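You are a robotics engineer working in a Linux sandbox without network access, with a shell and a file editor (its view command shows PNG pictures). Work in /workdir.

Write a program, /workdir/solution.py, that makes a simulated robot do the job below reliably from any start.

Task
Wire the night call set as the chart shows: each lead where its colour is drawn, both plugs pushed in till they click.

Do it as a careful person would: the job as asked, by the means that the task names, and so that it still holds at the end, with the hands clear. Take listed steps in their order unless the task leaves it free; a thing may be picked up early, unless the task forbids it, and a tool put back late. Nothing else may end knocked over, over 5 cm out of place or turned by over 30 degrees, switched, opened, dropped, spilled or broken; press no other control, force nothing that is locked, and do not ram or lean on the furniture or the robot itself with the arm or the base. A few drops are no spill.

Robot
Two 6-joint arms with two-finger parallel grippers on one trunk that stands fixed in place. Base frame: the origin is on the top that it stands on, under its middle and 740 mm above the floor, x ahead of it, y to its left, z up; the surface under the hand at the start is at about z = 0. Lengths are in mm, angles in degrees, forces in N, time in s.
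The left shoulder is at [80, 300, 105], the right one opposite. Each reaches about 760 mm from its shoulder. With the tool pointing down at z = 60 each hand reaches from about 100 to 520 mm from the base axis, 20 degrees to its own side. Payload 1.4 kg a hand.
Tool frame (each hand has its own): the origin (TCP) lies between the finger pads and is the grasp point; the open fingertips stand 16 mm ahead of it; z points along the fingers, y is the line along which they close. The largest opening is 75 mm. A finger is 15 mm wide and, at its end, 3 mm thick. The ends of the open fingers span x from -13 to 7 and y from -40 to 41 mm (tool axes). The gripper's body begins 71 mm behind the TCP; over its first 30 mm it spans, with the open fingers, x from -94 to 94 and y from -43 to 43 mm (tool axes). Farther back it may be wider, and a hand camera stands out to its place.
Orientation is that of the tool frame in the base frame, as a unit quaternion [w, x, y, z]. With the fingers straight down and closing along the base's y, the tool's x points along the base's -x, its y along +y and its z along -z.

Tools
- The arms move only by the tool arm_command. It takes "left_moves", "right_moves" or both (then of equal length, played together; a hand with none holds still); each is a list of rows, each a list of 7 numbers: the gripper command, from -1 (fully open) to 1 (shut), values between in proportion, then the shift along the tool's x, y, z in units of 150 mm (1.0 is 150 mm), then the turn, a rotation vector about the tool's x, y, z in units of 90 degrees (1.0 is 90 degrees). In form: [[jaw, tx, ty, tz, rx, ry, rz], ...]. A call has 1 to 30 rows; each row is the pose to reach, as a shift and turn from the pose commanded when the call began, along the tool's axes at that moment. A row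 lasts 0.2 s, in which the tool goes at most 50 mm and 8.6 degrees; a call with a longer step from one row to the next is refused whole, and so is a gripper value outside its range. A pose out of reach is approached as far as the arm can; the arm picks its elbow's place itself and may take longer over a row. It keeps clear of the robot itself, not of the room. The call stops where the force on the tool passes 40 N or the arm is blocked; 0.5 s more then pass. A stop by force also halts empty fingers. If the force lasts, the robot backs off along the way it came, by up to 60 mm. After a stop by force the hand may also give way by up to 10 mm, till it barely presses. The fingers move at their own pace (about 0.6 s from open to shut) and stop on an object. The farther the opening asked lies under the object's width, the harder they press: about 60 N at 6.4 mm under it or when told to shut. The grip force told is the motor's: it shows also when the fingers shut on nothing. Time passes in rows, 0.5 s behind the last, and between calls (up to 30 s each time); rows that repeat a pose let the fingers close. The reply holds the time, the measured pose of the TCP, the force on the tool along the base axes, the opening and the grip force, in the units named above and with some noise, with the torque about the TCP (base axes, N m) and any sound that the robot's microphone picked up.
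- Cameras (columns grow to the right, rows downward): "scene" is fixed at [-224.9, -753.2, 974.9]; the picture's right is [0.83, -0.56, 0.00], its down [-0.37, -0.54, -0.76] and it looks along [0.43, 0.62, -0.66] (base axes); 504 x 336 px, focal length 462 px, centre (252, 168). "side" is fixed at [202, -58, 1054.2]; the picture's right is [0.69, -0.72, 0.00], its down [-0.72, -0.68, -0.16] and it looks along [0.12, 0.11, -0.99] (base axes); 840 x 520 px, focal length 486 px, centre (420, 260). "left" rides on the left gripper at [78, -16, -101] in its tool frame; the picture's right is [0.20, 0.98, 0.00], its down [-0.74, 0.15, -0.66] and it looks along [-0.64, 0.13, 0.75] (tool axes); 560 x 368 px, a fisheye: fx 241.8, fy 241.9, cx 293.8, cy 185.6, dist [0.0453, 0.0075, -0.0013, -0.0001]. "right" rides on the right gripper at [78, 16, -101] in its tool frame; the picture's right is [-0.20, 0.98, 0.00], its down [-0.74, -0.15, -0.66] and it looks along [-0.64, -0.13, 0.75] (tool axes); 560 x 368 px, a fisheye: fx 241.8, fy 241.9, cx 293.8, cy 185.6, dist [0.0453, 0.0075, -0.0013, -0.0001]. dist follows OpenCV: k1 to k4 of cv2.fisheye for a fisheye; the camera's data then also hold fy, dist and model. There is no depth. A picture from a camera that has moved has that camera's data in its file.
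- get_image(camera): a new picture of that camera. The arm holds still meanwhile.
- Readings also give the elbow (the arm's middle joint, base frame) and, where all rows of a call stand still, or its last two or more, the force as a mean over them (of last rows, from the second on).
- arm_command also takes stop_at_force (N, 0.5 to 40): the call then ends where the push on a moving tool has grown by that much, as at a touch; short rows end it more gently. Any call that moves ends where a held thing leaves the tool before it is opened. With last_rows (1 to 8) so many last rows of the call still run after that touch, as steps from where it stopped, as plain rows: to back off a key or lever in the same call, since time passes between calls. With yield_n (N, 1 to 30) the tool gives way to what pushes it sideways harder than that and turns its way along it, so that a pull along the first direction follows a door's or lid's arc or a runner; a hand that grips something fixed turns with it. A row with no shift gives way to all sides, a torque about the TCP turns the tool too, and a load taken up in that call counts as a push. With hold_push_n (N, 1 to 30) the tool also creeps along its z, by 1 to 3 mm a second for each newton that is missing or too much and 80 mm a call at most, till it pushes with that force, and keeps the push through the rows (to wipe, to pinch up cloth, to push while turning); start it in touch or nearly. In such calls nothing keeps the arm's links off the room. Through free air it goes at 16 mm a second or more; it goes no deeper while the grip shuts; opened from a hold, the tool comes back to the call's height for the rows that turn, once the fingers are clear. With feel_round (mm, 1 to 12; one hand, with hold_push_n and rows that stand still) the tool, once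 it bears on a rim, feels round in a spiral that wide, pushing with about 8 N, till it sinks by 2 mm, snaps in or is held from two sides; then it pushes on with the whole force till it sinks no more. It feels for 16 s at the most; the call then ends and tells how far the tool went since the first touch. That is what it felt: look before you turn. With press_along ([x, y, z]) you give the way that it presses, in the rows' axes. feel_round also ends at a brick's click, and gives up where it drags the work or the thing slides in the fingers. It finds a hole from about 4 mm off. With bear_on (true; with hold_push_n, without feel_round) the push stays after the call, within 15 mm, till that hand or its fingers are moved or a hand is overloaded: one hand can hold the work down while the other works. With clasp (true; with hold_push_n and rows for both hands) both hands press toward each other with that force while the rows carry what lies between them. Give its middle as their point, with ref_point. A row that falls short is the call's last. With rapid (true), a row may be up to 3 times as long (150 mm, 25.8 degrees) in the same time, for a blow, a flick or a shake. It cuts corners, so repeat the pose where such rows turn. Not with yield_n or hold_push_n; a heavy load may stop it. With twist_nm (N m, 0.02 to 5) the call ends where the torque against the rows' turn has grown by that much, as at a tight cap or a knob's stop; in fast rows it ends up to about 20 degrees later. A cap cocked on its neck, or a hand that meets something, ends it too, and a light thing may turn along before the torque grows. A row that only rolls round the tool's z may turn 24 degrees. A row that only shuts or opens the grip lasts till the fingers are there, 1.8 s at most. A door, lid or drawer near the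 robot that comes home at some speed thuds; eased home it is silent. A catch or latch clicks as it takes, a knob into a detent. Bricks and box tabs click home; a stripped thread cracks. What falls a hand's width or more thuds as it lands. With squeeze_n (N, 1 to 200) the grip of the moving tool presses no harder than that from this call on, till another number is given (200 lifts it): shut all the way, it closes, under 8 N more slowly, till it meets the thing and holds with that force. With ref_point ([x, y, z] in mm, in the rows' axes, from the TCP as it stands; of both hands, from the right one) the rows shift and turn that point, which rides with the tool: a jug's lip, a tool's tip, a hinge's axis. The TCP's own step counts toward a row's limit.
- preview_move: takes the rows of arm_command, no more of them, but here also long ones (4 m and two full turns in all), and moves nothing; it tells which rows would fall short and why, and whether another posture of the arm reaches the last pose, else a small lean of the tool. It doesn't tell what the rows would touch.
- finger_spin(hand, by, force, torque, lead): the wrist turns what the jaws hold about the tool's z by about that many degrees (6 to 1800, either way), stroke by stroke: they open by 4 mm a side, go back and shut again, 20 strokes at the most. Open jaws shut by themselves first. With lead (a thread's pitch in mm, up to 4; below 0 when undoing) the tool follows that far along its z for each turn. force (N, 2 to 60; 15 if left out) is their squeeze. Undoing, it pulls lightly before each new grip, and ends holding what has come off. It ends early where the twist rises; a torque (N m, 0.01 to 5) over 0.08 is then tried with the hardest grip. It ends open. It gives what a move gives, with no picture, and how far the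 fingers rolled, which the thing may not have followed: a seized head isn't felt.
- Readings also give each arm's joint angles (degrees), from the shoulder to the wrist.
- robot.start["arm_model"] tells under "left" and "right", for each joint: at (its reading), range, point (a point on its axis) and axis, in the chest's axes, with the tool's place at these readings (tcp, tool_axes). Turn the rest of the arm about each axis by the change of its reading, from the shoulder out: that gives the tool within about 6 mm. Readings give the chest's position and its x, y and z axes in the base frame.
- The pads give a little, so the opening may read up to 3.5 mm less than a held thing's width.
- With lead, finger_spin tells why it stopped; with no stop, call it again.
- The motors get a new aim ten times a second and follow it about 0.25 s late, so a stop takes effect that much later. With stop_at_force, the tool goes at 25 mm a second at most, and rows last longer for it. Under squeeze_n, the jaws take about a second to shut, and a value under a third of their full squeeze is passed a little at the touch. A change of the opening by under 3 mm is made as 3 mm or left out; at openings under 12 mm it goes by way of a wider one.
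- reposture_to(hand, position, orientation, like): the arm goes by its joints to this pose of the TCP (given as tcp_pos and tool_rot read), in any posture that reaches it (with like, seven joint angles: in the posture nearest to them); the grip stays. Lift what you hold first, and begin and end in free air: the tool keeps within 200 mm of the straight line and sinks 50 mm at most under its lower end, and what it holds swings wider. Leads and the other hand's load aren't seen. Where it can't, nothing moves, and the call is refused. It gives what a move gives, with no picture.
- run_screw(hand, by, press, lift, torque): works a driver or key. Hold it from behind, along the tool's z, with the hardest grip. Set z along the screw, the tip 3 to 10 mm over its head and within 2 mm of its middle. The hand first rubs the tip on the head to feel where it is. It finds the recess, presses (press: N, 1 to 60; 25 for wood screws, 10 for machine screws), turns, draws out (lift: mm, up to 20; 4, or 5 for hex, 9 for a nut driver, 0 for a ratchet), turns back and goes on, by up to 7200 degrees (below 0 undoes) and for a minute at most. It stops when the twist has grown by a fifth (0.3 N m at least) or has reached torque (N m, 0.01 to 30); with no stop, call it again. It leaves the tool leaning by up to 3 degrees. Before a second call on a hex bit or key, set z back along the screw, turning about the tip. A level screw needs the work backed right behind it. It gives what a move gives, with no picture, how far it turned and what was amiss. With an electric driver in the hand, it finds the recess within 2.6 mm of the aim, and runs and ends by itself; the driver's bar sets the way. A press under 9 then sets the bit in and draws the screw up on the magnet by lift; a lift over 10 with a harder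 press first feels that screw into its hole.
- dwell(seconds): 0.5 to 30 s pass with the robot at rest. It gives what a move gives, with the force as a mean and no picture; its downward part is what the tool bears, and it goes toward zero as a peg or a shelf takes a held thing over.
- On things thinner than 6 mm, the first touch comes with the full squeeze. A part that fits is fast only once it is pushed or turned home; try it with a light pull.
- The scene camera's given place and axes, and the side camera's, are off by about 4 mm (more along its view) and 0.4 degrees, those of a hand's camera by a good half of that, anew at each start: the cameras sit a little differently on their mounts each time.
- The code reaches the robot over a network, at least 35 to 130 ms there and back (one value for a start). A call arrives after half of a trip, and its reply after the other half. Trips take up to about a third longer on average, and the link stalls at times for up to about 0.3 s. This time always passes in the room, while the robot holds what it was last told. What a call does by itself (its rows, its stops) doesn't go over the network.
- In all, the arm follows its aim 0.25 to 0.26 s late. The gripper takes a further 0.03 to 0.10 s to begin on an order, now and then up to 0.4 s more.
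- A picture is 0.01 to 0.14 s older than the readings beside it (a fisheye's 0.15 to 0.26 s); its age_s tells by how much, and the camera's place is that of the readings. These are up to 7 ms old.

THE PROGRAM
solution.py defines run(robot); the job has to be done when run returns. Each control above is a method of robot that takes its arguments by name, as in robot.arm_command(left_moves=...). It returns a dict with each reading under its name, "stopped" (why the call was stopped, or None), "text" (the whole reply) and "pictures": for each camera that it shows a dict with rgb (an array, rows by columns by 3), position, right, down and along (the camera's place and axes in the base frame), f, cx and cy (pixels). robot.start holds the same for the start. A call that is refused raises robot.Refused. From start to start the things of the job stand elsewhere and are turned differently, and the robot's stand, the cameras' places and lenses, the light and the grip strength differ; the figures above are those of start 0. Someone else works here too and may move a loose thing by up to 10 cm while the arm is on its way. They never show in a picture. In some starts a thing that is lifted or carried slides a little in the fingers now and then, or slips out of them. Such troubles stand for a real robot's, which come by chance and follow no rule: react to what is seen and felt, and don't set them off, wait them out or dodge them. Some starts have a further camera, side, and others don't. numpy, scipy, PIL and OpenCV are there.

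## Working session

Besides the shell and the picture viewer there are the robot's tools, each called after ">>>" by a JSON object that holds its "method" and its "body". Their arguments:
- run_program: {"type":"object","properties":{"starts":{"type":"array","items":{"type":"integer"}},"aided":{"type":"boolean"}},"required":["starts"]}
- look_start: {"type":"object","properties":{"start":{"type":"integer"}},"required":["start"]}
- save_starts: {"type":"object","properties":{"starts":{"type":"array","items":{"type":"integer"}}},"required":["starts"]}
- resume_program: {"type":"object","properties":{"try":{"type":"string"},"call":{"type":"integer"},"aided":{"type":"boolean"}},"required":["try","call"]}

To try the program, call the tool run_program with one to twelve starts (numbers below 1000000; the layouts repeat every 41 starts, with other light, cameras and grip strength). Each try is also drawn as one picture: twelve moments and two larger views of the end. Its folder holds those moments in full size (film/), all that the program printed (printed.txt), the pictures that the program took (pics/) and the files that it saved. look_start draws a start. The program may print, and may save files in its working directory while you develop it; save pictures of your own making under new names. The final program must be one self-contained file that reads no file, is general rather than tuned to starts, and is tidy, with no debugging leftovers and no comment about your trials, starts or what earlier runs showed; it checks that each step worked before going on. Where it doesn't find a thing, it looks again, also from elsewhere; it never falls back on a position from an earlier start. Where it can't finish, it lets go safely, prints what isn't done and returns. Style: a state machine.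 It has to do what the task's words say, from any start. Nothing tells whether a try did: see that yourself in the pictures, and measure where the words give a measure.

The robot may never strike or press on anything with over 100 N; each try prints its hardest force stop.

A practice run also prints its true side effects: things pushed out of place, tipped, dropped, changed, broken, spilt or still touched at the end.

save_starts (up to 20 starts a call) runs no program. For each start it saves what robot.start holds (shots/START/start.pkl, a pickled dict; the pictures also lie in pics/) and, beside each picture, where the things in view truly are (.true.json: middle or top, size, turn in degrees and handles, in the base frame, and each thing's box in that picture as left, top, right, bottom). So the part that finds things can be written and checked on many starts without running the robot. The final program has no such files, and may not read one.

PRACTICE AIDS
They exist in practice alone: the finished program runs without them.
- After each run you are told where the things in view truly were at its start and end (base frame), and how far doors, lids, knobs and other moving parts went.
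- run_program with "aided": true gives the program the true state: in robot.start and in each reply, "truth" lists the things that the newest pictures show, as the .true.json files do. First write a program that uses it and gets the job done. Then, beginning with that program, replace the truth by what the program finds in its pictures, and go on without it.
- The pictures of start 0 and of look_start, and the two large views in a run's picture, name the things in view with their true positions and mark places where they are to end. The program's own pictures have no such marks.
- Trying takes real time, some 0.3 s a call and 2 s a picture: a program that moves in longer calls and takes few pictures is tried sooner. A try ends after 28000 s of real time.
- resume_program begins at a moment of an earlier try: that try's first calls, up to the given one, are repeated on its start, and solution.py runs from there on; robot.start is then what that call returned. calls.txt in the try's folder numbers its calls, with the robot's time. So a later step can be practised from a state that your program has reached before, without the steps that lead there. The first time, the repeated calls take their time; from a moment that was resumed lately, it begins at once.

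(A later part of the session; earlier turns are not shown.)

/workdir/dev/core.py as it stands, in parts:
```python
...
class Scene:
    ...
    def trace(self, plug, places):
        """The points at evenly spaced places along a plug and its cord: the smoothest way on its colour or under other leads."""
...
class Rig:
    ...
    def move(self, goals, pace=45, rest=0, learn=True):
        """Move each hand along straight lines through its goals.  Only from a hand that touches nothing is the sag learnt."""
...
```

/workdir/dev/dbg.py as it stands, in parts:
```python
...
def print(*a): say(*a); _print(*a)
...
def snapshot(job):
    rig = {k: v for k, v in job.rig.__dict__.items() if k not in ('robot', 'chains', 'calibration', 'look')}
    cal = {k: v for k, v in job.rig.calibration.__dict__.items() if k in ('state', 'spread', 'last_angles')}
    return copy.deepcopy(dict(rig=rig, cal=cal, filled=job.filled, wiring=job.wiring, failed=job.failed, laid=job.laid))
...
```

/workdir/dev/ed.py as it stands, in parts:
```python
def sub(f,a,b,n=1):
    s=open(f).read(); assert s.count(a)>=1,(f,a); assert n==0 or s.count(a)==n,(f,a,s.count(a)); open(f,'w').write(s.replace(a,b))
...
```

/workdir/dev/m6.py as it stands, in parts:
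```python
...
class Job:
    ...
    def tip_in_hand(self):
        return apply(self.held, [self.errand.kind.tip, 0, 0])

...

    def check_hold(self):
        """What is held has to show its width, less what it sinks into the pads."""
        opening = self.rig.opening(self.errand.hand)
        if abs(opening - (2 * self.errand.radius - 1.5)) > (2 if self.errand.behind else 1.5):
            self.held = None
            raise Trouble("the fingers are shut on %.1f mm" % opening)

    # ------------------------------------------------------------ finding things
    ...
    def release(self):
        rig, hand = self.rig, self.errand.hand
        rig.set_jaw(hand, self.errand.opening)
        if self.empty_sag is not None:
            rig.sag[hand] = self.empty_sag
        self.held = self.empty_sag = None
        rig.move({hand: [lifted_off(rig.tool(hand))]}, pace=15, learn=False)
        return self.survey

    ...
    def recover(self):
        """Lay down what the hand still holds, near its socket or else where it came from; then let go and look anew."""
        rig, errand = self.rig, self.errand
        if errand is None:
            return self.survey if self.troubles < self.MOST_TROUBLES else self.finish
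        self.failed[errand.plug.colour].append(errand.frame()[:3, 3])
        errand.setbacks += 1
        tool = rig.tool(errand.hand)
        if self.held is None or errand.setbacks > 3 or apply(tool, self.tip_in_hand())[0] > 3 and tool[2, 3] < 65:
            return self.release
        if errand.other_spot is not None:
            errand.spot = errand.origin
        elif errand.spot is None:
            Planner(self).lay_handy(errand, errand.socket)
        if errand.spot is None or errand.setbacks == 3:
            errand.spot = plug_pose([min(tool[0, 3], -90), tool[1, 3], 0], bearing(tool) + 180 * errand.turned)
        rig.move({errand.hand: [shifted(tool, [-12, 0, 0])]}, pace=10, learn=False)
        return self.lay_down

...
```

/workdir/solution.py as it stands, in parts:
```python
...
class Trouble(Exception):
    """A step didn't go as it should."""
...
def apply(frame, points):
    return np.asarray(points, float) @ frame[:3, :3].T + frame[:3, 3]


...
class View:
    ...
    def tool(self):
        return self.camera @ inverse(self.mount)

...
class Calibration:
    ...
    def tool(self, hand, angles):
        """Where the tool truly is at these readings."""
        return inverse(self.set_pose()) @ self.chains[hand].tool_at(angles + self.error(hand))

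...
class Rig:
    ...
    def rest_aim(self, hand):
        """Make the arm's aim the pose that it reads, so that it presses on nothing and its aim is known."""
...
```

```bash
cd /workdir/dev; cat m3.py
```

```text
# ---------------------------------------------------------------------------------------------------- the plugs

class Kind:
    """A lead's colour (as shares of the table's red, green and blue) and the shape of its plugs.

    A plug's frame has its origin in the middle of the grip and its x along the pin.
    """
    half = 15

    def __init__(self, tint, radius, pin):
        self.tint, self.radius, self.pin, self.tip = np.array(tint), radius, pin, self.half + pin
        self.grip = self.rings((-self.half, radius - 0.3), (self.half, radius - 0.3))
        self.boot = self.rings((-self.half - 9, 2.8), (-self.half, 3.6))

    @staticmethod
    def rings(*sections):
        angles = np.linspace(0, 2 * np.pi, 24, endpoint=False)
        return np.concatenate([np.c_[np.full(24, x), r * np.cos(angles), r * np.sin(angles)] for x, r in sections])


KINDS = {"black": Kind((0.24, 0.25, 0.30), 6.0, 9),
         "blue": Kind((0.29, 0.57, 1.42), 7.5, 30),
         "green": Kind((0.32, 0.82, 0.56), 6.2, 14),
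         "red": Kind((1.09, 0.41, 0.46), 7.5, 30),
         "yellow": Kind((1.24, 1.26, 0.36), 6.2, 14)}
DIRECTIONS = np.stack([np.cos(np.arange(64) * np.pi / 32), np.sin(np.arange(64) * np.pi / 32)])


def plug_pose(position, yaw, pitch=0.0):
    return pose(Rotation.from_euler("ZY", [yaw, -pitch], degrees=True).as_matrix(), position)


def yaw_of(frame):
    return np.degrees(np.arctan2(frame[1, 0], frame[0, 0]))


def wood_colour(view):
    """The table's colour in this picture."""
    pixels = np.stack(np.indices(view.gray.shape)[::-1], axis=-1)[::4, ::4]
    spots = view.on_level(pixels, 0)
    near = np.linalg.norm(spots - view.camera[:3, 3], axis=-1) < 420
    table = near & (spots[..., 0] < -15) & (spots[..., 0] > -420) & (view.free[::4, ::4] > 0)
    return np.median(view.rgb[::4, ::4][table], axis=0)


def colour_shares(view, wood):
    """For each colour, how much of each pixel it covers, from 0 (bare wood) to 1."""
    relative = cv2.GaussianBlur(view.rgb, (0, 0), 0.6) / wood.astype(np.float32)
    shares, misfits = {}, {}
    for colour, kind in KINDS.items():
        if colour != "black":
            basis = np.stack([kind.tint, np.ones(3)]).astype(np.float32)
            amounts = relative @ np.linalg.pinv(basis)
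            total = np.maximum(amounts.sum(axis=2), 0.3)
            shares[colour] = np.clip(amounts[..., 0] / total, 0, 1)
            misfits[colour] = np.linalg.norm(relative - np.maximum(amounts, [0, -1]) @ basis, axis=2) / total
    least = np.min(list(misfits.values()), axis=0)
    for colour in shares:
        shares[colour] *= (misfits[colour] <= least) & (misfits[colour] < 0.25)
    brightest = (relative * np.float32([1, 0.9, 0.65])).max(axis=2)
    around = cv2.blur(cv2.morphologyEx(relative[..., 0], cv2.MORPH_CLOSE, np.ones((31, 31), np.uint8)), (15, 15))
    around = np.clip(around, 0.6, 1.3)
    shares["black"] = np.clip((0.75 * around - brightest) / (0.75 * around - 0.27), 0, 1)
    for colour in ("blue", "green", "red"):
        shares[colour] *= np.clip((brightest - 0.22) / 0.15, 0, 1)
        shares["black"] *= np.clip(2 - 3 * shares[colour], 0, 1)
    coloured = (np.max([shares[colour] for colour in misfits], axis=0) > 0.7).astype(np.uint8)
    shaded = cv2.dilate(cv2.erode(coloured, np.ones((5, 5))), cv2.getStructuringElement(cv2.MORPH_ELLIPSE, (23, 23))) > 0
    shares["black"] = np.where(shaded, np.clip((shares["black"] - 0.65) / 0.3, 0, 1), shares["black"])
    return shares


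def outside(view, frame, rings, pixels, camera=None):
    """How far the pixels lie outside the outline of a convex part of a plug."""
    return (pixels @ DIRECTIONS - (view.pixels(apply(frame, rings), camera) @ DIRECTIONS).max(axis=0)).max(axis=1)


def coverage(view, kind, frame, pixels, camera=None, softness=0.7):
    distance = np.minimum(outside(view, frame, kind.grip, pixels, camera), outside(view, frame, kind.boot, pixels, camera))
    return 1 / (1 + np.exp(np.clip(distance / softness, -30, 30)))


def pixels_around(view, kind, frame, usable, margin, camera=None):
    """The usable pixels on and near a plug's outline, but for those where its cord leaves."""
    outline = view.pixels(apply(frame, np.r_[kind.grip, kind.boot]), camera)
    low = np.maximum(outline.min(axis=0) - margin, 0).astype(int)
    high = np.maximum(outline.max(axis=0) + margin + 1, 0).astype(int)
    pixels = np.argwhere(usable[low[1]:high[1], low[0]:high[0]] > 0)[:, ::-1] + low
    cord = kind.rings((-kind.half - 11, 5), (-kind.half - 25, 9))
    near = np.minimum(outside(view, frame, kind.grip, pixels, camera), outside(view, frame, kind.boot, pixels, camera)) < margin
    return pixels[near & (outside(view, frame, cord, pixels, camera) > 0)]


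class Sighting:
    """A plug that lies on the table, as one picture shows it."""

    def __init__(self, colour, frame, fit=1.0, merit=1.0):
        self.colour, self.frame, self.fit, self.merit = colour, frame, fit, merit
        self.kind, self.position, self.yaw = KINDS[colour], frame[:3, 3], yaw_of(frame)
        self.course = None


def distinct(sightings):
    """The best sighting of each plug, the best of all first."""
    kept = []
    for sighting in sorted(sightings, key=lambda sighting: -sighting.merit):
        offsets = [apply(inverse(other.frame), sighting.position) for other in kept if other.colour == sighting.colour]
        if all(np.hypot(ahead / 30, beside / 11) > 1 for ahead, beside, _ in offsets):
            kept.append(sighting)
    return kept


def others(colour):
    return [other for other in KINDS if other != colour]


class Tabletop:
    """What one picture shows of the table."""

    def __init__(self, view):
        self.view, self.wood = view, wood_colour(view)
        self.shares = colour_shares(view, self.wood)

    def share(self, colours):
        return np.max([self.shares[colour] for colour in colours], axis=0)

    def see(self, points, slack=0):
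        """How far off each point is seen (infinitely if it is hidden), and how much of each colour shows within about slack of it."""
        view, shape = self.view, points.shape[:-1]
        pixels, distances = view.pixels(points.reshape(-1, shape[-1], 3)), np.linalg.norm(points - view.camera[:3, 3], axis=-1)
        visible = view.sample(view.free, pixels).reshape(shape) > 0.9
        window = np.ones((2 * round(slack * view.focal[0] / np.median(distances)) + 1,) * 2)
        amounts = {colour: view.sample(cv2.dilate(share * view.free, window), pixels).reshape(shape)
                   for colour, share in self.shares.items()}
        return np.where(visible, distances, np.inf), amounts

    def at(self, points, colours):
        """How much of a lead of these colours shows at each point."""
        return self.view.sample(self.share(colours) * self.view.free, self.view.pixels(points))

    def cord_behind(self, colour, frame):
        """How plainly a cord leaves a plug's rear end, from 0 to 1."""
        turns, lengths = np.radians(np.arange(-40, 41, 4))[:, None], np.arange(3, 19, 2.0)
        points = np.broadcast_arrays(-KINDS[colour].half - 8 - lengths * np.cos(turns), lengths * np.sin(turns), -1.0)
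        return min(1.0, 1.5 * self.at(apply(frame, np.stack(points, axis=-1)), [colour]).mean(axis=1).max())

    def fit_plug(self, colour, position, yaw):
        """Fit a plug that lies on the table to the pixels of its colour.  Other leads may lie across it."""
        view, kind = self.view, KINDS[colour]
        usable = view.free * (cv2.dilate(self.share(others(colour)) * (self.shares[colour] < 0.5), np.ones((3, 3))) < 0.6)
        distance = np.linalg.norm(position - view.camera[:3, 3])
        values = np.r_[position[:2], yaw]

        def frame(values):
            return plug_pose([values[0], values[1], kind.radius], values[2])

        for margin, softness in ((5, 1.0), (2.5, 0.5)):
            pixels = pixels_around(view, kind, frame(values), usable, max(3, margin * view.focal[0] / distance))
            if len(pixels) < 40:
                return None
            pixels = pixels[::1 + len(pixels) // 900]
            seen = self.shares[colour][pixels[:, 1], pixels[:, 0]]
            start = values
            values = start + least_squares(lambda step: coverage(view, kind, frame(start + step), pixels, None, softness) - seen,
                                           np.zeros(3), loss="soft_l1", f_scale=0.4, x_scale=[1, 1, 4], xtol=0.01, max_nfev=10).x
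        drawn = coverage(view, kind, frame(values), pixels, None, 0.5)
        fit = 1 - ((drawn - seen) ** 2).sum() / max((drawn ** 2).sum(), 1)
        outline = view.pixels(apply(frame(values), np.r_[kind.grip, kind.boot]))[None]
        if fit < 0.65 or view.sample(view.free, outline).mean() < 0.93 or view.sample(usable, outline).mean() < 0.35:
            return None
        return Sighting(colour, frame(values), fit, fit + 0.2 * self.cord_behind(colour, frame(values)) - distance / 2000)

    def plugs(self, colours, near=None, within=None):
        """The plugs of these colours that lie on the table, or on it within some distance of a point."""
        view, found = self.view, []
        spots = view.on_level(np.stack(np.indices(view.gray.shape)[::-1], axis=-1), 6.5)
        distances = np.linalg.norm(spots - view.camera[:3, 3], axis=-1)
        table = (view.free > 0) & (spots[..., 0] < -8) & (np.abs(spots[..., 1]) < 690) & (distances < 420)
        if near is not None:
            table &= np.linalg.norm(spots - near, axis=-1) < within
        for colour in colours:
            covered = ((self.shares[colour] > 0.5) & table).astype(np.uint8)
            thickness = (cv2.distanceTransform(covered, cv2.DIST_L2, 5) - 0.3) * distances / view.focal[0]
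            count, labels = cv2.connectedComponents((thickness > 0.62 * KINDS[colour].radius).astype(np.uint8))
            for label in range(1, count):
                core = spots[labels == label]
                if len(core) < 4 or thickness[labels == label].max() > 14:
                    continue
                middle = core.mean(axis=0)
                axis = np.linalg.svd((core - middle)[:, :2], full_matrices=False)[2][0]
                yaw = np.degrees(np.arctan2(axis[1], axis[0]))
                found += [self.fit_plug(colour, middle + 1.5 * heading(turn), turn) for turn in (yaw, yaw + 180)]
        return distinct([sighting for sighting in found if sighting])

    def covers(self, plug):
        """Whether leads fill the place of a plug here, as they do if it still lies there, half hidden."""
        return self.at(apply(plug.frame, grid(np.arange(-12, 13, 3), [-3, 0, 3], [2]))[None], KINDS).mean() > 0.4


class Scene:
    """What several pictures show of the table, with a plan of its leads (1 mm a cell) from the nearest picture of each place."""
    GROUND = grid(np.arange(-420, 0), np.arange(-690, 690), [2.5]).reshape(420, 1380, 3)

    def __init__(self):
        self.tabletops = []
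        self.nearest = np.full(self.GROUND.shape[:2], np.inf)
        self.plan = {colour: np.full(self.nearest.shape, 0.1, np.float32) for colour in KINDS}

    def add(self, tabletop):
        self.tabletops.append(tabletop)
        distances, amounts = tabletop.see(self.GROUND)
        for colour, amount in amounts.items():
            self.plan[colour] = np.where(distances < self.nearest, np.clip(2.5 * amount - 0.75, 0, 1), self.plan[colour])
        self.nearest = np.minimum(self.nearest, distances)

    def wood(self, hand):
        return np.median([tabletop.wood for tabletop in self.tabletops if tabletop.view.hand == hand], axis=0)

    def read(self, plan, points):
        return View.sample(plan, (points - self.GROUND[0, 0])[..., 1::-1].reshape(len(points), -1, 2)).reshape(points.shape[:-1])

    def cords(self, points, colours):
        """Whether a lead of these colours shows uppermost at each point of the table (0 to 1)."""
        return np.max([self.read(self.plan[colour], points) for colour in colours], axis=0)

    def occupied(self, points):
        """For each colour, whether its lead is at each point in space (0 to 1): all near pictures have to agree."""
        distances, amounts = zip(*(tabletop.see(points, slack=1.5) for tabletop in self.tabletops))
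        near = np.array(distances) <= np.clip(np.sort(distances, axis=0)[:2][-1], 400, 520)
        return {colour: np.clip(3 * np.where(near, [seen[colour] for seen in amounts], 1).min(axis=0) - 1, 0, 1) * near.any(axis=0)
                for colour in KINDS}

    def trace(self, plug, places):
        """The points at evenly spaced places along a plug and its cord: the smoothest way on its colour or under other leads."""
        foreign = np.max([self.plan[colour] for colour in others(plug.colour)], axis=0)
        likely = cv2.GaussianBlur(np.maximum(self.plan[plug.colour], 0.4 * foreign), (0, 0), 1.0)
        paths = apply(plug.frame, grid(-places[places <= 24], [0], [0]))[None]
        yaws, scores, stride = np.array([plug.yaw]), np.zeros(1), (places[1] - places[0]) * np.arange(1, 5)[:, None] / 4
        while paths.shape[1] < len(places):
            parents, turns, _ = grid(np.arange(len(yaws)), np.arange(-32, 33, 4), [0]).astype(int).T
            yaws = yaws[parents] + turns
            steps = paths[parents, -1:] - heading(yaws)[:, None] * stride
            scores = scores[parents] + self.read(likely, steps).mean(axis=1) - (turns / 50) ** 2
            order = np.argsort(-scores)
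            _, first = np.unique(np.c_[steps[order, -1] // 1.5, yaws[order] // 8], axis=0, return_index=True)
            kept = order[np.sort(first)[:200]]
            paths, yaws, scores = np.concatenate([paths[parents], steps[:, -1:]], axis=1)[kept], yaws[kept], scores[kept]
        return paths[0]

    def in_socket(self, socket, colour):
        """Whether a plug of this colour sticks in a socket; None if no picture shows the place."""
        points, misses = grid(np.arange(-29, -18), [SOCKET_Y[socket]], [SOCKET_Z + 2])[None], []
        for tabletop in self.tabletops:
            if tabletop.see(points)[0].max() < 480:
                seen = np.median(View.sample(tabletop.view.rgb, tabletop.view.pixels(points))[0], axis=0)
                miss = np.log((seen + 1) / tabletop.wood / KINDS[colour].tint)
                misses.append(np.linalg.norm(miss - 0.5 * miss.mean()))
        return bool(min(misses) < 0.45) if misses else None


class Course:
    """How a plug's cord runs, and maps of what lies around it: of other leads, low and high, and of its own.

    A place is given by how far it lies behind the plug's middle, along the cord, and how far beside that.
    """
    KNOTS, BEHIND, BESIDE = np.arange(-56, 217, 8), np.arange(-46, 207, 2), np.arange(-26, 27)
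    HEIGHTS = [2, 6, 10, 14, 19, 25, 31, 37, 43, 49, 55, 62]

    def __init__(self, scene, plug):
        self.points = scene.trace(plug, self.KNOTS)
        section = grid([0], self.BESIDE, self.HEIGHTS).reshape(len(self.BESIDE), -1, 3)
        points = np.array([apply(self.frame(behind, 0), section) for behind in self.BEHIND])
        occupied, line = scene.occupied(points), points[:, np.abs(self.BESIDE) < 2, 0]
        foreign = np.max([occupied[colour] for colour in others(plug.colour)], axis=0)
        self.low, self.high = foreign[..., :4].max(axis=2), foreign[..., 4:].max(axis=2)
        self.own = occupied[plug.colour][..., :2].max(axis=2)
        uppermost = {colour: scene.cords(line, [colour]).mean(axis=1) for colour in KINDS}
        self.shown = self.BEHIND[uppermost[plug.colour] > 0.5]
        self.lying = np.intersect1d(self.shown, self.BEHIND[self.own[:, np.abs(self.BESIDE) < 3].max(axis=1) > 0.5])
        self.line = line[(self.BEHIND > -plug.kind.tip) & (self.BEHIND < self.shown.max(initial=24)), 1]
        self.under = {}
        for colour in others(plug.colour):
            hidden = (uppermost[colour] > np.maximum(uppermost[plug.colour], 0.3)) & (self.BEHIND > -plug.kind.half + 2)
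            crossed = occupied[colour][:, np.abs(self.BESIDE) < 3].max(axis=(1, 2)) > 0.5
            crossed &= np.convolve(hidden, np.ones(31), "same") > 0
            self.under[colour] = self.BEHIND[(hidden | crossed) & (self.BEHIND < self.shown.max(initial=24))]

    def frame(self, behind, height=2.0):
        """The pose at a place of the cord, with x toward the plug."""
        ahead, here, back = np.transpose([np.interp(np.add(behind, [-8, 0, 8]), self.KNOTS, part) for part in self.points.T[:2]])
        return plug_pose([*here, height], np.degrees(np.arctan2(*(ahead - back)[::-1])))


def rim_scores(view, held, radius, angles, colour, offsets):
    """How plainly a picture shows a held grip's rim (at these angles from its top), with its middle at each of the offsets."""
    outward = np.c_[0 * angles, np.sin(np.radians(angles)), np.cos(np.radians(angles))]
    unlike = cv2.GaussianBlur(np.linalg.norm(view.rgb - colour, axis=2).astype(np.float32), (0, 0), 0.5)
    inner, outer = (view.sample(unlike, view.pixels(apply(held, offsets[:, None] + (radius + side) * outward), view.mount))
                    for side in (-0.55, 0.55))
    edge = (outer - inner) / (0.35 * inner + 25)
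    return (edge / (1 + np.abs(edge) / 2)).mean(axis=1)


def fit_held(view, colour, held, wood):
    """A held plug's pose from the rims at both ends of its grip, given how far forward its tip is; None if they aren't seen."""
    kind = KINDS[colour]
    rear_end = apply(held, grid([-kind.half], np.arange(-5, 5.1, 0.5), np.arange(-9, 9.1, 0.5)))
    seen = view.sample(view.rgb, view.pixels(rear_end[None], view.mount))[0]
    likeness = -seen.sum(axis=1) if colour == "black" else seen / wood @ (kind.tint - kind.tint.mean())
    lit = np.median(seen[likeness >= np.percentile(likeness, 70)], axis=0)
    ys, zs = np.zeros(1) if colour == "black" else np.arange(-1, 1.1, 0.25), np.arange(-12, 12.1, 0.25)
    offsets, shape = grid([0], ys, zs), (len(ys), len(zs))
    rear = rim_scores(view, held, kind.radius - 0.1, np.arange(0, 360, 10), lit, offsets - [kind.half, 0, 0])
    front = rim_scores(view, held, kind.radius - 0.7, np.arange(-40, 41, 8), lit if colour == "black" else lit / 2,
                       offsets + [kind.half, 0, 0])
    rear, front = np.broadcast_arrays(rear.reshape(shape)[:, :, None], front.reshape(shape)[:, None, :])
    y, z_rear, z_front = np.meshgrid(ys, zs, zs, indexing="ij")
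    z, pitch = (z_rear + z_front) / 2, np.degrees(np.arctan((z_front - z_rear) / (2 * kind.half)))
    scores = rear + 0.5 * front - 0.02 * (y ** 2 + (z / 4) ** 2 + (pitch / 9) ** 2)
    best = np.unravel_index(scores.argmax(), scores.shape)
    return held @ plug_pose([0, y[best], z[best]], 0, pitch[best]) if rear[best] > 0.15 and front[best] > 0.3 else None


# ---------------------------------------------------------------------------------------------------- the chart

INKS = {"black": (0.2, 0.2, 0.2), "blue": (0.25, 0.45, 0.85), "green": (0.25, 0.65, 0.35), "red": (0.9, 0.27, 0.25),
        "yellow": (0.97, 0.8, 0.2)}


def wiring_on_chart(view):
    """The colour for each socket, from left to right, or None.

    The leads are drawn hanging from the row of sockets, so a level line just under that row crosses ten strokes.
    """
    plane = np.stack(np.broadcast_arrays(200.0, np.arange(420, -420, -1.0), np.arange(420, 80, -1.0)[:, None]), axis=-1)
    pixels = view.pixels(plane)
    picture = cv2.blur(view.sample(view.rgb * view.free[..., None], pixels), (1, 7))
    paper = cv2.blur(cv2.morphologyEx(picture, cv2.MORPH_CLOSE, np.ones((1, 17))), (5, 5))
    white = paper.min(axis=2) > 0.7 * np.percentile(paper.min(axis=2), 95)
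    ink = (1 - picture / np.maximum(paper, 1)) * cv2.erode(white.astype(np.uint8), np.ones((3, 15)))[..., None]
    darkening = unit(1 - np.array(list(INKS.values())))
    readings = []
    for row in ink:
        inked = np.flatnonzero(row.max(axis=1) > 0.35)
        strokes = [run for run in np.split(inked, np.flatnonzero(np.diff(inked) > 1) + 1) if len(run) > 1]
        colours = tuple(list(INKS)[(darkening @ row[stroke].sum(axis=0)).argmax()] for stroke in strokes)
        if sorted(colours) == sorted(2 * list(INKS)):
            readings.append(colours)
    best = max(readings, key=readings.count, default=None)
    return best if readings.count(best) >= max(10, 0.8 * len(readings)) else None
```

```bash
cd /workdir/dev; cat > t61.py <<'E'
import re,glob,numpy as np
for f in sorted(glob.glob('../runs/02[4578]_*/trace.txt')):
    prev=None; col=None; out=[]
    for l in open(f):
        if ' survey:' in l:
            cur=[(c,np.array([int(x),int(y)])) for c,x,y in re.findall(r'(\w\w\w)\((-?\d+),(-?\d+),',l)]
            if prev:
                for c,p in cur:
                    if c!=col:
                        d=min([np.linalg.norm(p-q) for cc,q in prev if cc==c],default=999)
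                        if d>15: out.append('%s:%s>%s %d'%(l.split()[0],col,c,d))
            prev=cur
        m=re.search(r'choose: \w+ (\w\w\w)',l)
        if m: col=m.group(1)
    print(f.split('/')[2],'; '.join(out))
E
python3 t61.py; cat m2.py
```

```text
024_start0 
024_start1 
024_start3 
024_start4 #404:bla>gre 28
024_start6 
024_start8 
025_start10 
025_start11 #43:red>bla 23; #43:red>bla 39
025_start12 #43:gre>red 54; #140:blu>yel 50; #140:blu>yel 19; #385:red>yel 61; #441:red>yel 22; #495:gre>yel 61; #552:gre>yel 22
025_start14 
025_start7 #43:red>bla 28; #43:red>bla 22
025_start9 
027_start15 #43:red>bla 31; #43:red>bla 26
027_start18 
027_start19 #433:yel>gre 27; #433:yel>gre 16
027_start20 
027_start21 
027_start27 
028_start22 
028_start23 
028_start24 #144:blu>bla 21; #144:blu>bla 20
028_start25 
028_start26 #98:blu>bla 41
028_start28 #43:red>bla 28; #43:red>bla 16
# ---------------------------------------------------------------------------------------------------- pictures

# One finger (tool axes, y outward from its pad) and the gripper's body, as the corners of convex shapes.
FINGER = np.array([[6, 0, 16], [6, 3, 16], [-6, 0, 16], [-6, 3, 16], [7, 0, -66], [7, 26, -40], [7, 24, -66],
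                   [-45, 0, -28], [-45, 12, -30], [-70, 0, -45], [-70, 24, -66]], float)
FINGERTIP = np.array([[6, 0, 16], [6, 2.4, 16], [-6.3, 0, 16], [-6.3, 2.4, 16], [6.4, 0, -10], [6.4, 7, -10],
                      [-25, 0, -10], [-25, 7.8, -10]])
BODY = np.array([[x, y, z] for x in (-94, 10) for y in (-46, 46) for z in (-130, -62)], float)


def camera_pose(picture):
    axes = np.stack([picture["right"], picture["down"], picture["along"]], axis=1)
    return pose(nearest_rotation(axes), picture["position"])


class View:
    """A picture of a hand's fisheye camera.  Calibration.locate gives it its pose."""

    def __init__(self, picture, hand, angles, opening):
        self.hand, self.angles, self.opening = hand, angles, opening
        self.rgb = np.asarray(picture["rgb"]).astype(np.float32)
        self.gray = self.rgb.mean(axis=2)
        self.focal = np.array([picture["f"], picture["fy"]])
        self.centre = np.array([picture["cx"], picture["cy"]])
        self.distortion = np.r_[np.asarray(picture["dist"])[::-1], 1.0]
        self.camera = self.mount = self.free = self.lit = None
        self.marks = 0

    def pixels(self, points, camera=None):
        local = apply(inverse(self.camera if camera is None else camera), points)
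        radius = np.hypot(local[..., 0], local[..., 1]) + 1e-9
        angle = np.arctan2(radius, local[..., 2])
        bent = angle * np.polyval(self.distortion, np.minimum(angle, 1.6) ** 2)
        return self.centre + self.focal * local[..., :2] * (bent / radius)[..., None]

    def tool(self):
        return self.camera @ inverse(self.mount)

    def rays(self, pixels):
        """Unit directions through pixels."""
        flat = (np.asarray(pixels, float) - self.centre) / self.focal
        bent = np.linalg.norm(flat, axis=-1) + 1e-9
        angle = bent
        for _ in range(6):
            angle = bent / np.polyval(self.distortion, angle ** 2)
        local = np.concatenate([flat * (np.sin(angle) / bent)[..., None], np.cos(angle)[..., None]], axis=-1)
        return local @ self.camera[:3, :3].T

    def on_level(self, pixels, height):
        rays = self.rays(pixels)
        return self.camera[:3, 3] + rays * ((height - self.camera[2, 3]) / np.minimum(rays[..., 2:], -1e-3))

    @staticmethod
    def sample(image, pixels):
        return cv2.remap(image, np.asarray(pixels, np.float32), None, cv2.INTER_LINEAR)

    def shape_mask(self, corners, camera=None):
        """The pixels that a convex shape covers."""
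        share = np.linspace(0, 1, 5)[:, None, None, None]
        points = (corners[:, None] * share + corners[None] * (1 - share)).reshape(-1, 3)
        mask = np.zeros(self.gray.shape, np.uint8)
        outline = cv2.convexHull(np.round(self.pixels(points, camera) * 8).astype(np.int32))
        return cv2.fillConvexPoly(mask, outline, 1, shift=3)

    def finger(self, shape, side):
        return (shape + [0, self.opening / 2, 0]) * [1, side, 1]

    def fingertips(self, mount):
        """Points of the two open fingers (tool axes) and the pixels that show them, where these stand out clearly."""
        points, pixels = [], []
        for side in (1, -1):
            point = self.finger(np.array([6.0, 1.5, 12]), side)
            expected = self.pixels(point, mount)
            column, row = np.round(expected).astype(int)
            outline = (self.pixels(self.finger(FINGERTIP, side), mount) - [column - 12, row - 12]) * 8 + 3.5
            shape = cv2.fillConvexPoly(np.full((200, 200), 255, np.uint8), cv2.convexHull(np.round(outline).astype(np.int32)), 0)
            shape = cv2.GaussianBlur(cv2.resize(shape, (25, 25), interpolation=cv2.INTER_AREA).astype(np.float32), (0, 0), 0.8)
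            seen = self.gray[row - 24:row + 25, column - 24:column + 25]
            score = cv2.matchTemplate(seen, shape, cv2.TM_CCOEFF_NORMED)
            j, i = np.add(np.unravel_index(score[1:-1, 1:-1].argmax(), (23, 23)), 1)
            if score[j, i] > 0.94:
                points.append(point)
                pixels.append(expected + [i - 12 + parabola_peak(*score[j, i - 1:i + 2]),
                                          j - 12 + parabola_peak(*score[j - 1:j + 2, i])])
        return np.array(points), np.array(pixels)

    def set_mount(self, mount):
        """Given the camera's pose on the tool, mark the pixels that show neither the gripper nor the lens's rim."""
        self.mount = mount
        rows, columns = np.indices(self.gray.shape)
        self.lit = np.hypot(columns - self.centre[0], rows - self.centre[1]) < 282
        hidden = self.shape_mask(BODY, mount)
        for side in (1, -1):
            hidden |= self.shape_mask(self.finger(FINGER, side), mount)
        self.gripper = hidden > 0
        self.free = (self.lit & (cv2.dilate(hidden, np.ones((7, 7), np.uint8)) == 0)).astype(np.float32)


def parabola_peak(before, at, after):
    return 0.5 * (before - after) / min(before - 2 * at + after, -1e-9)


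class Fronts:
    """Finds the print on the units' fronts in a picture."""
    SCALE = 2
    BANDS = ((2, 15), (16, 29), (28, 48))

    def __init__(self):
        cells = np.frombuffer(zlib.decompress(base64.b64decode(PRINT)), np.uint8).reshape(PRINT_SHAPE)
        self.coarse = cv2.GaussianBlur(1 - cells.astype(np.float32) / 7, (0, 0), 1.0)
        rows, columns = np.indices((PRINT_SHAPE[0] * self.SCALE, PRINT_SHAPE[1] * self.SCALE), np.float32) / self.SCALE
        fine = cv2.remap(1 - cells.astype(np.float32) / 7, columns, rows, cv2.INTER_CUBIC, None, cv2.BORDER_REPLICATE)
        self.fine = cv2.GaussianBlur(fine, (0, 0), 0.5 * self.SCALE)
        self.patches = []
        for top, bottom in self.BANDS:
            inked = np.flatnonzero(cells[top + 2:bottom - 1].max(axis=0) > 1)
            for run in np.split(inked, np.flatnonzero(np.diff(inked) > 5) + 1):
                cuts = np.linspace(run[0] - 2, run[-1] + 2, 2 + (run[-1] - run[0]) // 23).round().astype(int)
                self.patches += [(top, bottom, left, right) for left, right in zip(cuts, cuts[1:])]

    @staticmethod
    def point(row, column):
        row, column = np.broadcast_arrays(row, column)
        return np.stack([0.0 * row, PRINT_CORNER[0] - column, PRINT_CORNER[1] - row], axis=-1)

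    def match(self, view, camera, reach):
        """Points of the fronts and the pixels that show them, each within reach (mm) of where camera puts it."""
        points, pixels, scale = [], [], self.SCALE
        for top, bottom, left, right in self.patches:
            middle = self.point((top + bottom) / 2, (left + right) / 2)
            probe = view.pixels(middle + [[0, 0, 0], [0, 1, 0], [0, 0, 1]], camera)
            if np.linalg.svd(probe[1:] - probe[0])[1][1] < 0.42 or middle[0] < camera[0, 3]:
                continue
            rows = np.arange((top - reach) * scale, (bottom + reach) * scale + 1) / scale
            columns = np.arange((left - reach) * scale, (right + reach) * scale + 1) / scale
            grid = view.pixels(self.point(rows[:, None], columns[None]), camera)
            free = view.sample(view.free, grid)
            if free.mean() < 0.4:
                continue
            patch = self.fine[top * scale:bottom * scale + 1, left * scale:right * scale + 1]
            seen = cv2.GaussianBlur(view.sample(view.gray, grid), (0, 0), 0.4 * scale)
            score = cv2.matchTemplate(seen, patch, cv2.TM_CCOEFF_NORMED)
            j, i = np.unravel_index(score.argmax(), score.shape)
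            inside = 0 < j < score.shape[0] - 1 and 0 < i < score.shape[1] - 1
            if not inside or score[j, i] < 0.7 or free[j:j + patch.shape[0], i:i + patch.shape[1]].min() < 0.5:
                continue
            down = (j + parabola_peak(*score[j - 1:j + 2, i])) / scale - reach
            across = (i + parabola_peak(*score[j, i - 1:i + 2])) / scale - reach
            points.append(middle)
            pixels.append(view.pixels(middle - [0, across, down], camera))
        return np.array(points).reshape(-1, 3), np.array(pixels).reshape(-1, 2)

    def guesses(self, view, camera):
        """Matches like those of match, for when the set's place isn't known yet: the likeliest places of its units."""
        found = []
        for distance in range(-70, 71, 14):
            ys, zs = camera[1, 3] + np.arange(300, -300, -1.0), np.arange(130, -20, -1.0)
            plane = np.stack(np.broadcast_arrays(float(distance), ys[None], zs[:, None]), axis=-1)
            grid = view.pixels(plane, camera)
            seen = cv2.GaussianBlur(view.sample(view.gray, grid), (0, 0), 1.0)
            for middle in (315, 210, 96, 8, -105, -210, -315):
                left = PRINT_CORNER[0] - middle - 38
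                score = cv2.matchTemplate(seen, self.coarse[:, left:left + 77], cv2.TM_CCOEFF_NORMED)
                j, i = np.unravel_index(score.argmax(), score.shape)
                rows, columns = np.array([8, 8, 38, 38]), np.array([8, 68, 8, 68])
                found.append((score[j, i], self.point(rows, left + columns), grid[j + rows, i + columns]))
        return [guess[1:] for guess in sorted(found, key=lambda guess: -guess[0])[:12]]


class Calibration:
    """A Kalman filter for the place of the set and for what the arms' readings are off by.

    Its state: the set's pose in the base frame, and for each arm its joints' offsets, their play, and the shift of
    the camera on its mount.  Every picture that shows the units' fronts corrects it.
    """
    PLAY = np.array([0.5, 0.4, 0.4, 0.6, 0.4, 0.4])
    PIXEL_NOISE = 0.25

    def __init__(self, start, chains):
        self.chains, self.fronts = chains, Fronts()
        self.state = np.r_[480.0, np.zeros(41)]
        arm = np.r_[1.5, 1.5, 1.5, 2.5, 2.5, 2.5, self.PLAY, 2.0, 2.0, 2.0, 0.25, 0.25, 0.25]
        self.spread = np.diag(np.r_[80, 200, 0.5, 0.1, 0.1, 10, arm, arm] ** 2)
        self.nominal = {hand: inverse(chains[hand].tool) @ camera_pose(start["pictures"][hand]) for hand in HANDS}
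        self.last_angles = {hand: chains[hand].home for hand in HANDS}

    @staticmethod
    def part(hand, name):
        first = 6 + 18 * HANDS.index(hand) + {"offset": 0, "play": 6, "mount": 12}[name]
        return slice(first, first + 6)

    def set_pose(self):
        """The set's frame in the base frame."""
        return from_twist(self.state[:6])

    def error(self, hand):
        return self.state[self.part(hand, "offset")] + self.state[self.part(hand, "play")]

    def mount(self, hand):
        return self.nominal[hand] @ from_twist(self.state[self.part(hand, "mount")])

    def tool(self, hand, angles):
        """Where the tool truly is at these readings."""
        return inverse(self.set_pose()) @ self.chains[hand].tool_at(angles + self.error(hand))

    def angles_for(self, hand, goal, seed):
        """The readings at which the tool truly is at goal, or None."""
        angles = self.chains[hand].solve(self.set_pose() @ goal, seed + self.error(hand))
        return None if angles is None else angles - self.error(hand)

    def camera(self, view):
        return self.tool(view.hand, view.angles) @ self.mount(view.hand)

    def correct(self, predict, measured, noise, columns):
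        """An iterated, robust Kalman step.  Returns the state's new spread and each measurement's miss."""
        before, jacobian = self.state.copy(), np.zeros((measured.size, self.state.size))
        for step in range(7):
            predicted = predict()
            if step in (0, 1, 3):
                for column in columns:
                    self.state[column] += 1e-3
                    jacobian[:, column] = (predict() - predicted).ravel() / 1e-3
                    self.state[column] -= 1e-3
            miss = np.linalg.norm(measured - predicted, axis=1)
            scale = max(1.5 * noise, 1.5 * np.median(miss))
            variance = np.repeat(noise ** 2 * (1 + (miss / scale) ** 2) ** 2, measured.shape[1])
            gain = np.linalg.solve(jacobian @ self.spread @ jacobian.T + np.diag(variance), jacobian @ self.spread).T
            self.state = before + gain @ ((measured - predicted).ravel() + jacobian @ (self.state - before))
        spread = self.spread - gain @ jacobian @ self.spread
        return (spread + spread.T) / 2, np.linalg.norm(measured - predict(), axis=1)

    def fit(self, view, points, pixels, noise):
        first = self.part(view.hand, "offset").start
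        return self.correct(lambda: view.pixels(points, self.camera(view)), pixels, noise,
                            [*range(6), *range(first, first + 18)])

    def learn_mount(self, view):
        """Correct the camera's place on the hand by where it sees the open fingers."""
        points, pixels = view.fingertips(self.mount(view.hand))
        if len(points):
            part = self.part(view.hand, "mount")
            self.spread, _ = self.correct(lambda: view.pixels(points, self.mount(view.hand)), pixels, 0.4,
                                          range(part.start, part.stop))

    def loosen(self, hand, angles):
        """The joints' play and give change as the arm moves."""
        keep = np.ones(self.state.size)
        part = self.part(hand, "play")
        keep[part] = 0.93 * np.exp(-np.abs(angles - self.last_angles[hand]).mean() / 25)
        self.state *= keep
        self.spread *= np.outer(keep, keep)
        self.spread[part, part] += np.diag((1 - keep[part] ** 2) * self.PLAY ** 2)
        self.last_angles[hand] = angles

    def track(self, view, reaches):
        """Correct the state by matches sought within each of the reaches in turn.  Returns how many fit, and the spread."""
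        before = self.state.copy()
        for reach in reaches:
            points, pixels = self.fronts.match(view, self.camera(view), reach)
            if len(points) < 4:
                return 0, None
            self.state = before.copy()
            spread, miss = self.fit(view, points, pixels, self.PIXEL_NOISE)
        return int((miss < 0.8).sum()), spread

    def locate(self, view, search=False):
        """Give the view its pose, and learn from it.  With search, the set is sought in the whole picture."""
        if view.opening > 74:
            self.learn_mount(view)
        view.set_mount(self.mount(view.hand))
        self.loosen(view.hand, view.angles)
        before = self.state.copy()
        best = (0, before, self.spread)
        if search:
            attempts = [(guess, (7, 4, 2), 10) for guess in self.fronts.guesses(view, self.camera(view))]
        else:
            attempts = [(None, (5, 2), 5), (None, (12, 5, 2), 6)]
        for guess, reaches, fewest in attempts:
            self.state = before.copy()
            if guess is not None:
                self.fit(view, *guess, 1.5)
            count, spread = self.track(view, reaches)
            if count > best[0] and count >= fewest:
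                best = (count, self.state.copy(), spread)
            if best[0] >= 10 and not search:
                break
        view.marks, self.state, self.spread = best
        view.camera, view.mount = self.camera(view), self.mount(view.hand)
```

```bash
cd /workdir/dev; cat ed.py; cat build.py; cat tr.sh; python3 - <<'E'
from ed import *
sub('m6.py','''    def check_hold(self):
        """What is held has to show its width, less what it sinks into the pads."""
        opening = self.rig.opening(self.errand.hand)
        if abs(opening - (2 * self.errand.radius - 1.5)) > (2 if self.errand.behind else 1.5):
            self.held = None
            raise Trouble("the fingers are shut on %.1f mm" % opening)
''','''    def holding(self):
        """What is held has to show its width, less what it sinks into the pads."""
        errand = self.errand
        return abs(self.rig.opening(errand.hand) - (2 * errand.radius - 1.5)) <= (2 if errand.behind else 1.5)

    def check_hold(self):
        if not self.holding():
            raise Trouble("the fingers are shut on %.1f mm" % self.rig.opening(self.errand.hand))
''')
sub('m6.py','''        if self.held is None or errand.setbacks > 3 or apply(tool, self.tip_in_hand())[0] > 3 and tool[2, 3] < 65:
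            return self.release
''','''        if self.held is None or errand.setbacks > 3 or not self.holding():
            return self.release
        if apply(tool, self.tip_in_hand())[0] > 3 and tool[2, 3] < 65:
            return self.release
''')
E
cat > inj.py <<'E'
_trace0 = trace
def trace(job, spy):
    _trace0(job, spy)
    rng = np.random.default_rng(int(np.asarray(spy.start['pictures']['left']['rgb']).sum()) + globals().get('SEED', 0))
    rig, send0, count = job.rig, job.rig.send, [0]
    def send(aims, rest=0):
        if spy.state in ('lift', 'set_down', 'carry') and job.held is not None and count[0] < 4 and rng.random() < globals().get('P', 0.04) * max(1, max(map(len, aims.values())) / 8):
            count[0] += 1; hand = job.errand.hand
            send0({h: list(path[:max(1, int(len(path) * rng.random()))]) for h, path in aims.items()})
            for opening in (30.0, 0.0):
                rig.jaw[hand] = opening; send0({hand: [rig.aim[hand]]}, 1)
            rig.rest_aim(hand)
            raise Trouble('INJECTED drop at %s' % rig.tool(hand)[:3, 3])
        return send0(aims, rest)
    rig.send = send
E
sed -i "s/not in ('robot', 'chains', 'calibration', 'look')/not in ('robot', 'chains', 'calibration', 'look', 'send')/" dbg.py; python3 build.py dbg.py inj.py; tail -20 ../solution.py | head -8
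```

```text
def sub(f,a,b,n=1):
    s=open(f).read(); assert s.count(a)>=1,(f,a); assert n==0 or s.count(a)==n,(f,a,s.count(a)); open(f,'w').write(s.replace(a,b))
def between(f,a,b,new):
    s=open(f).read(); i=s.index(a); j=s.index(b,i+1); open(f,'w').write(s[:i]+new+s[j:])
import sys,glob,os
os.chdir('/workdir/dev')
def source(extra=()):
    s=''.join(open(f).read() for f in sorted(glob.glob('m[0-9].py')))
    s=s.replace('@@TEMPLATE@@',open('template.txt').read())
    return s+''.join('\n\n'+open(f).read() for f in extra)
open('core.py','w').write(source())
if __name__=='__main__':
    open('../solution.py','w').write(source(sys.argv[1:]).rstrip()+'\n')
#!/bin/bash
grep -v "^     l" /workdir/runs/$1/trace.txt | grep -v -E "(lift|set_down|carry|align|enter|release|press|lay_down|recover|withdraw|reach_down|begin): $" | grep -v -E "(inspect: |grip: $|read_chart: \('black', 'blue', 'blue', 'black', 'green', 'red', 'red', 'green', 'yellow', 'yellow'\))" | grep -v -E "approach: .*way 0 under \{\}" | sed -E 's/ t[0-9]+ cpu[0-9.]+//; s/ marks \[.*//; s/ roll \S+ sag .*//; s/ f0\.9[0-9]//g; s/ f1\.00//g; s/behind 0 //; s/turned 0 //; s/skew 0 //; s/runup 0 //; s/way 0 //; s/thread 0 //; s/round 0 //; s/roll \S+ //; s/array//; s/ +/ /g; s/held \[.*\] //; s/trouble in/!!/' | grep -v -E "^#[0-9]+ grip: w 1[0-4]\." | if [ "$2" = s ]; then cat; else grep -v " survey: "; fi | cut -c1-170
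        print('FILLED', sorted(job.filled), 'troubles', job.troubles, 'rounds', job.rounds)
        open('trace.txt', 'w').write('\n'.join(_out) + '\n')
        pickle.dump(dict(log=spy.log, snaps=spy.snaps), open('log.pkl', 'wb'))


_trace0 = trace
def trace(job, spy):
    _trace0(job, spy)
```

```bash
cd /workdir/dev; python3 - <<'E'
from ed import *
sub('m6.py','''        self.held = self.empty_sag = None
        rig.move({hand: [lifted_off''','''        self.errand = self.held = self.empty_sag = None
        rig.move({hand: [lifted_off''')
E
python3 build.py dbg.py inj.py
```

```text
(no output)
```

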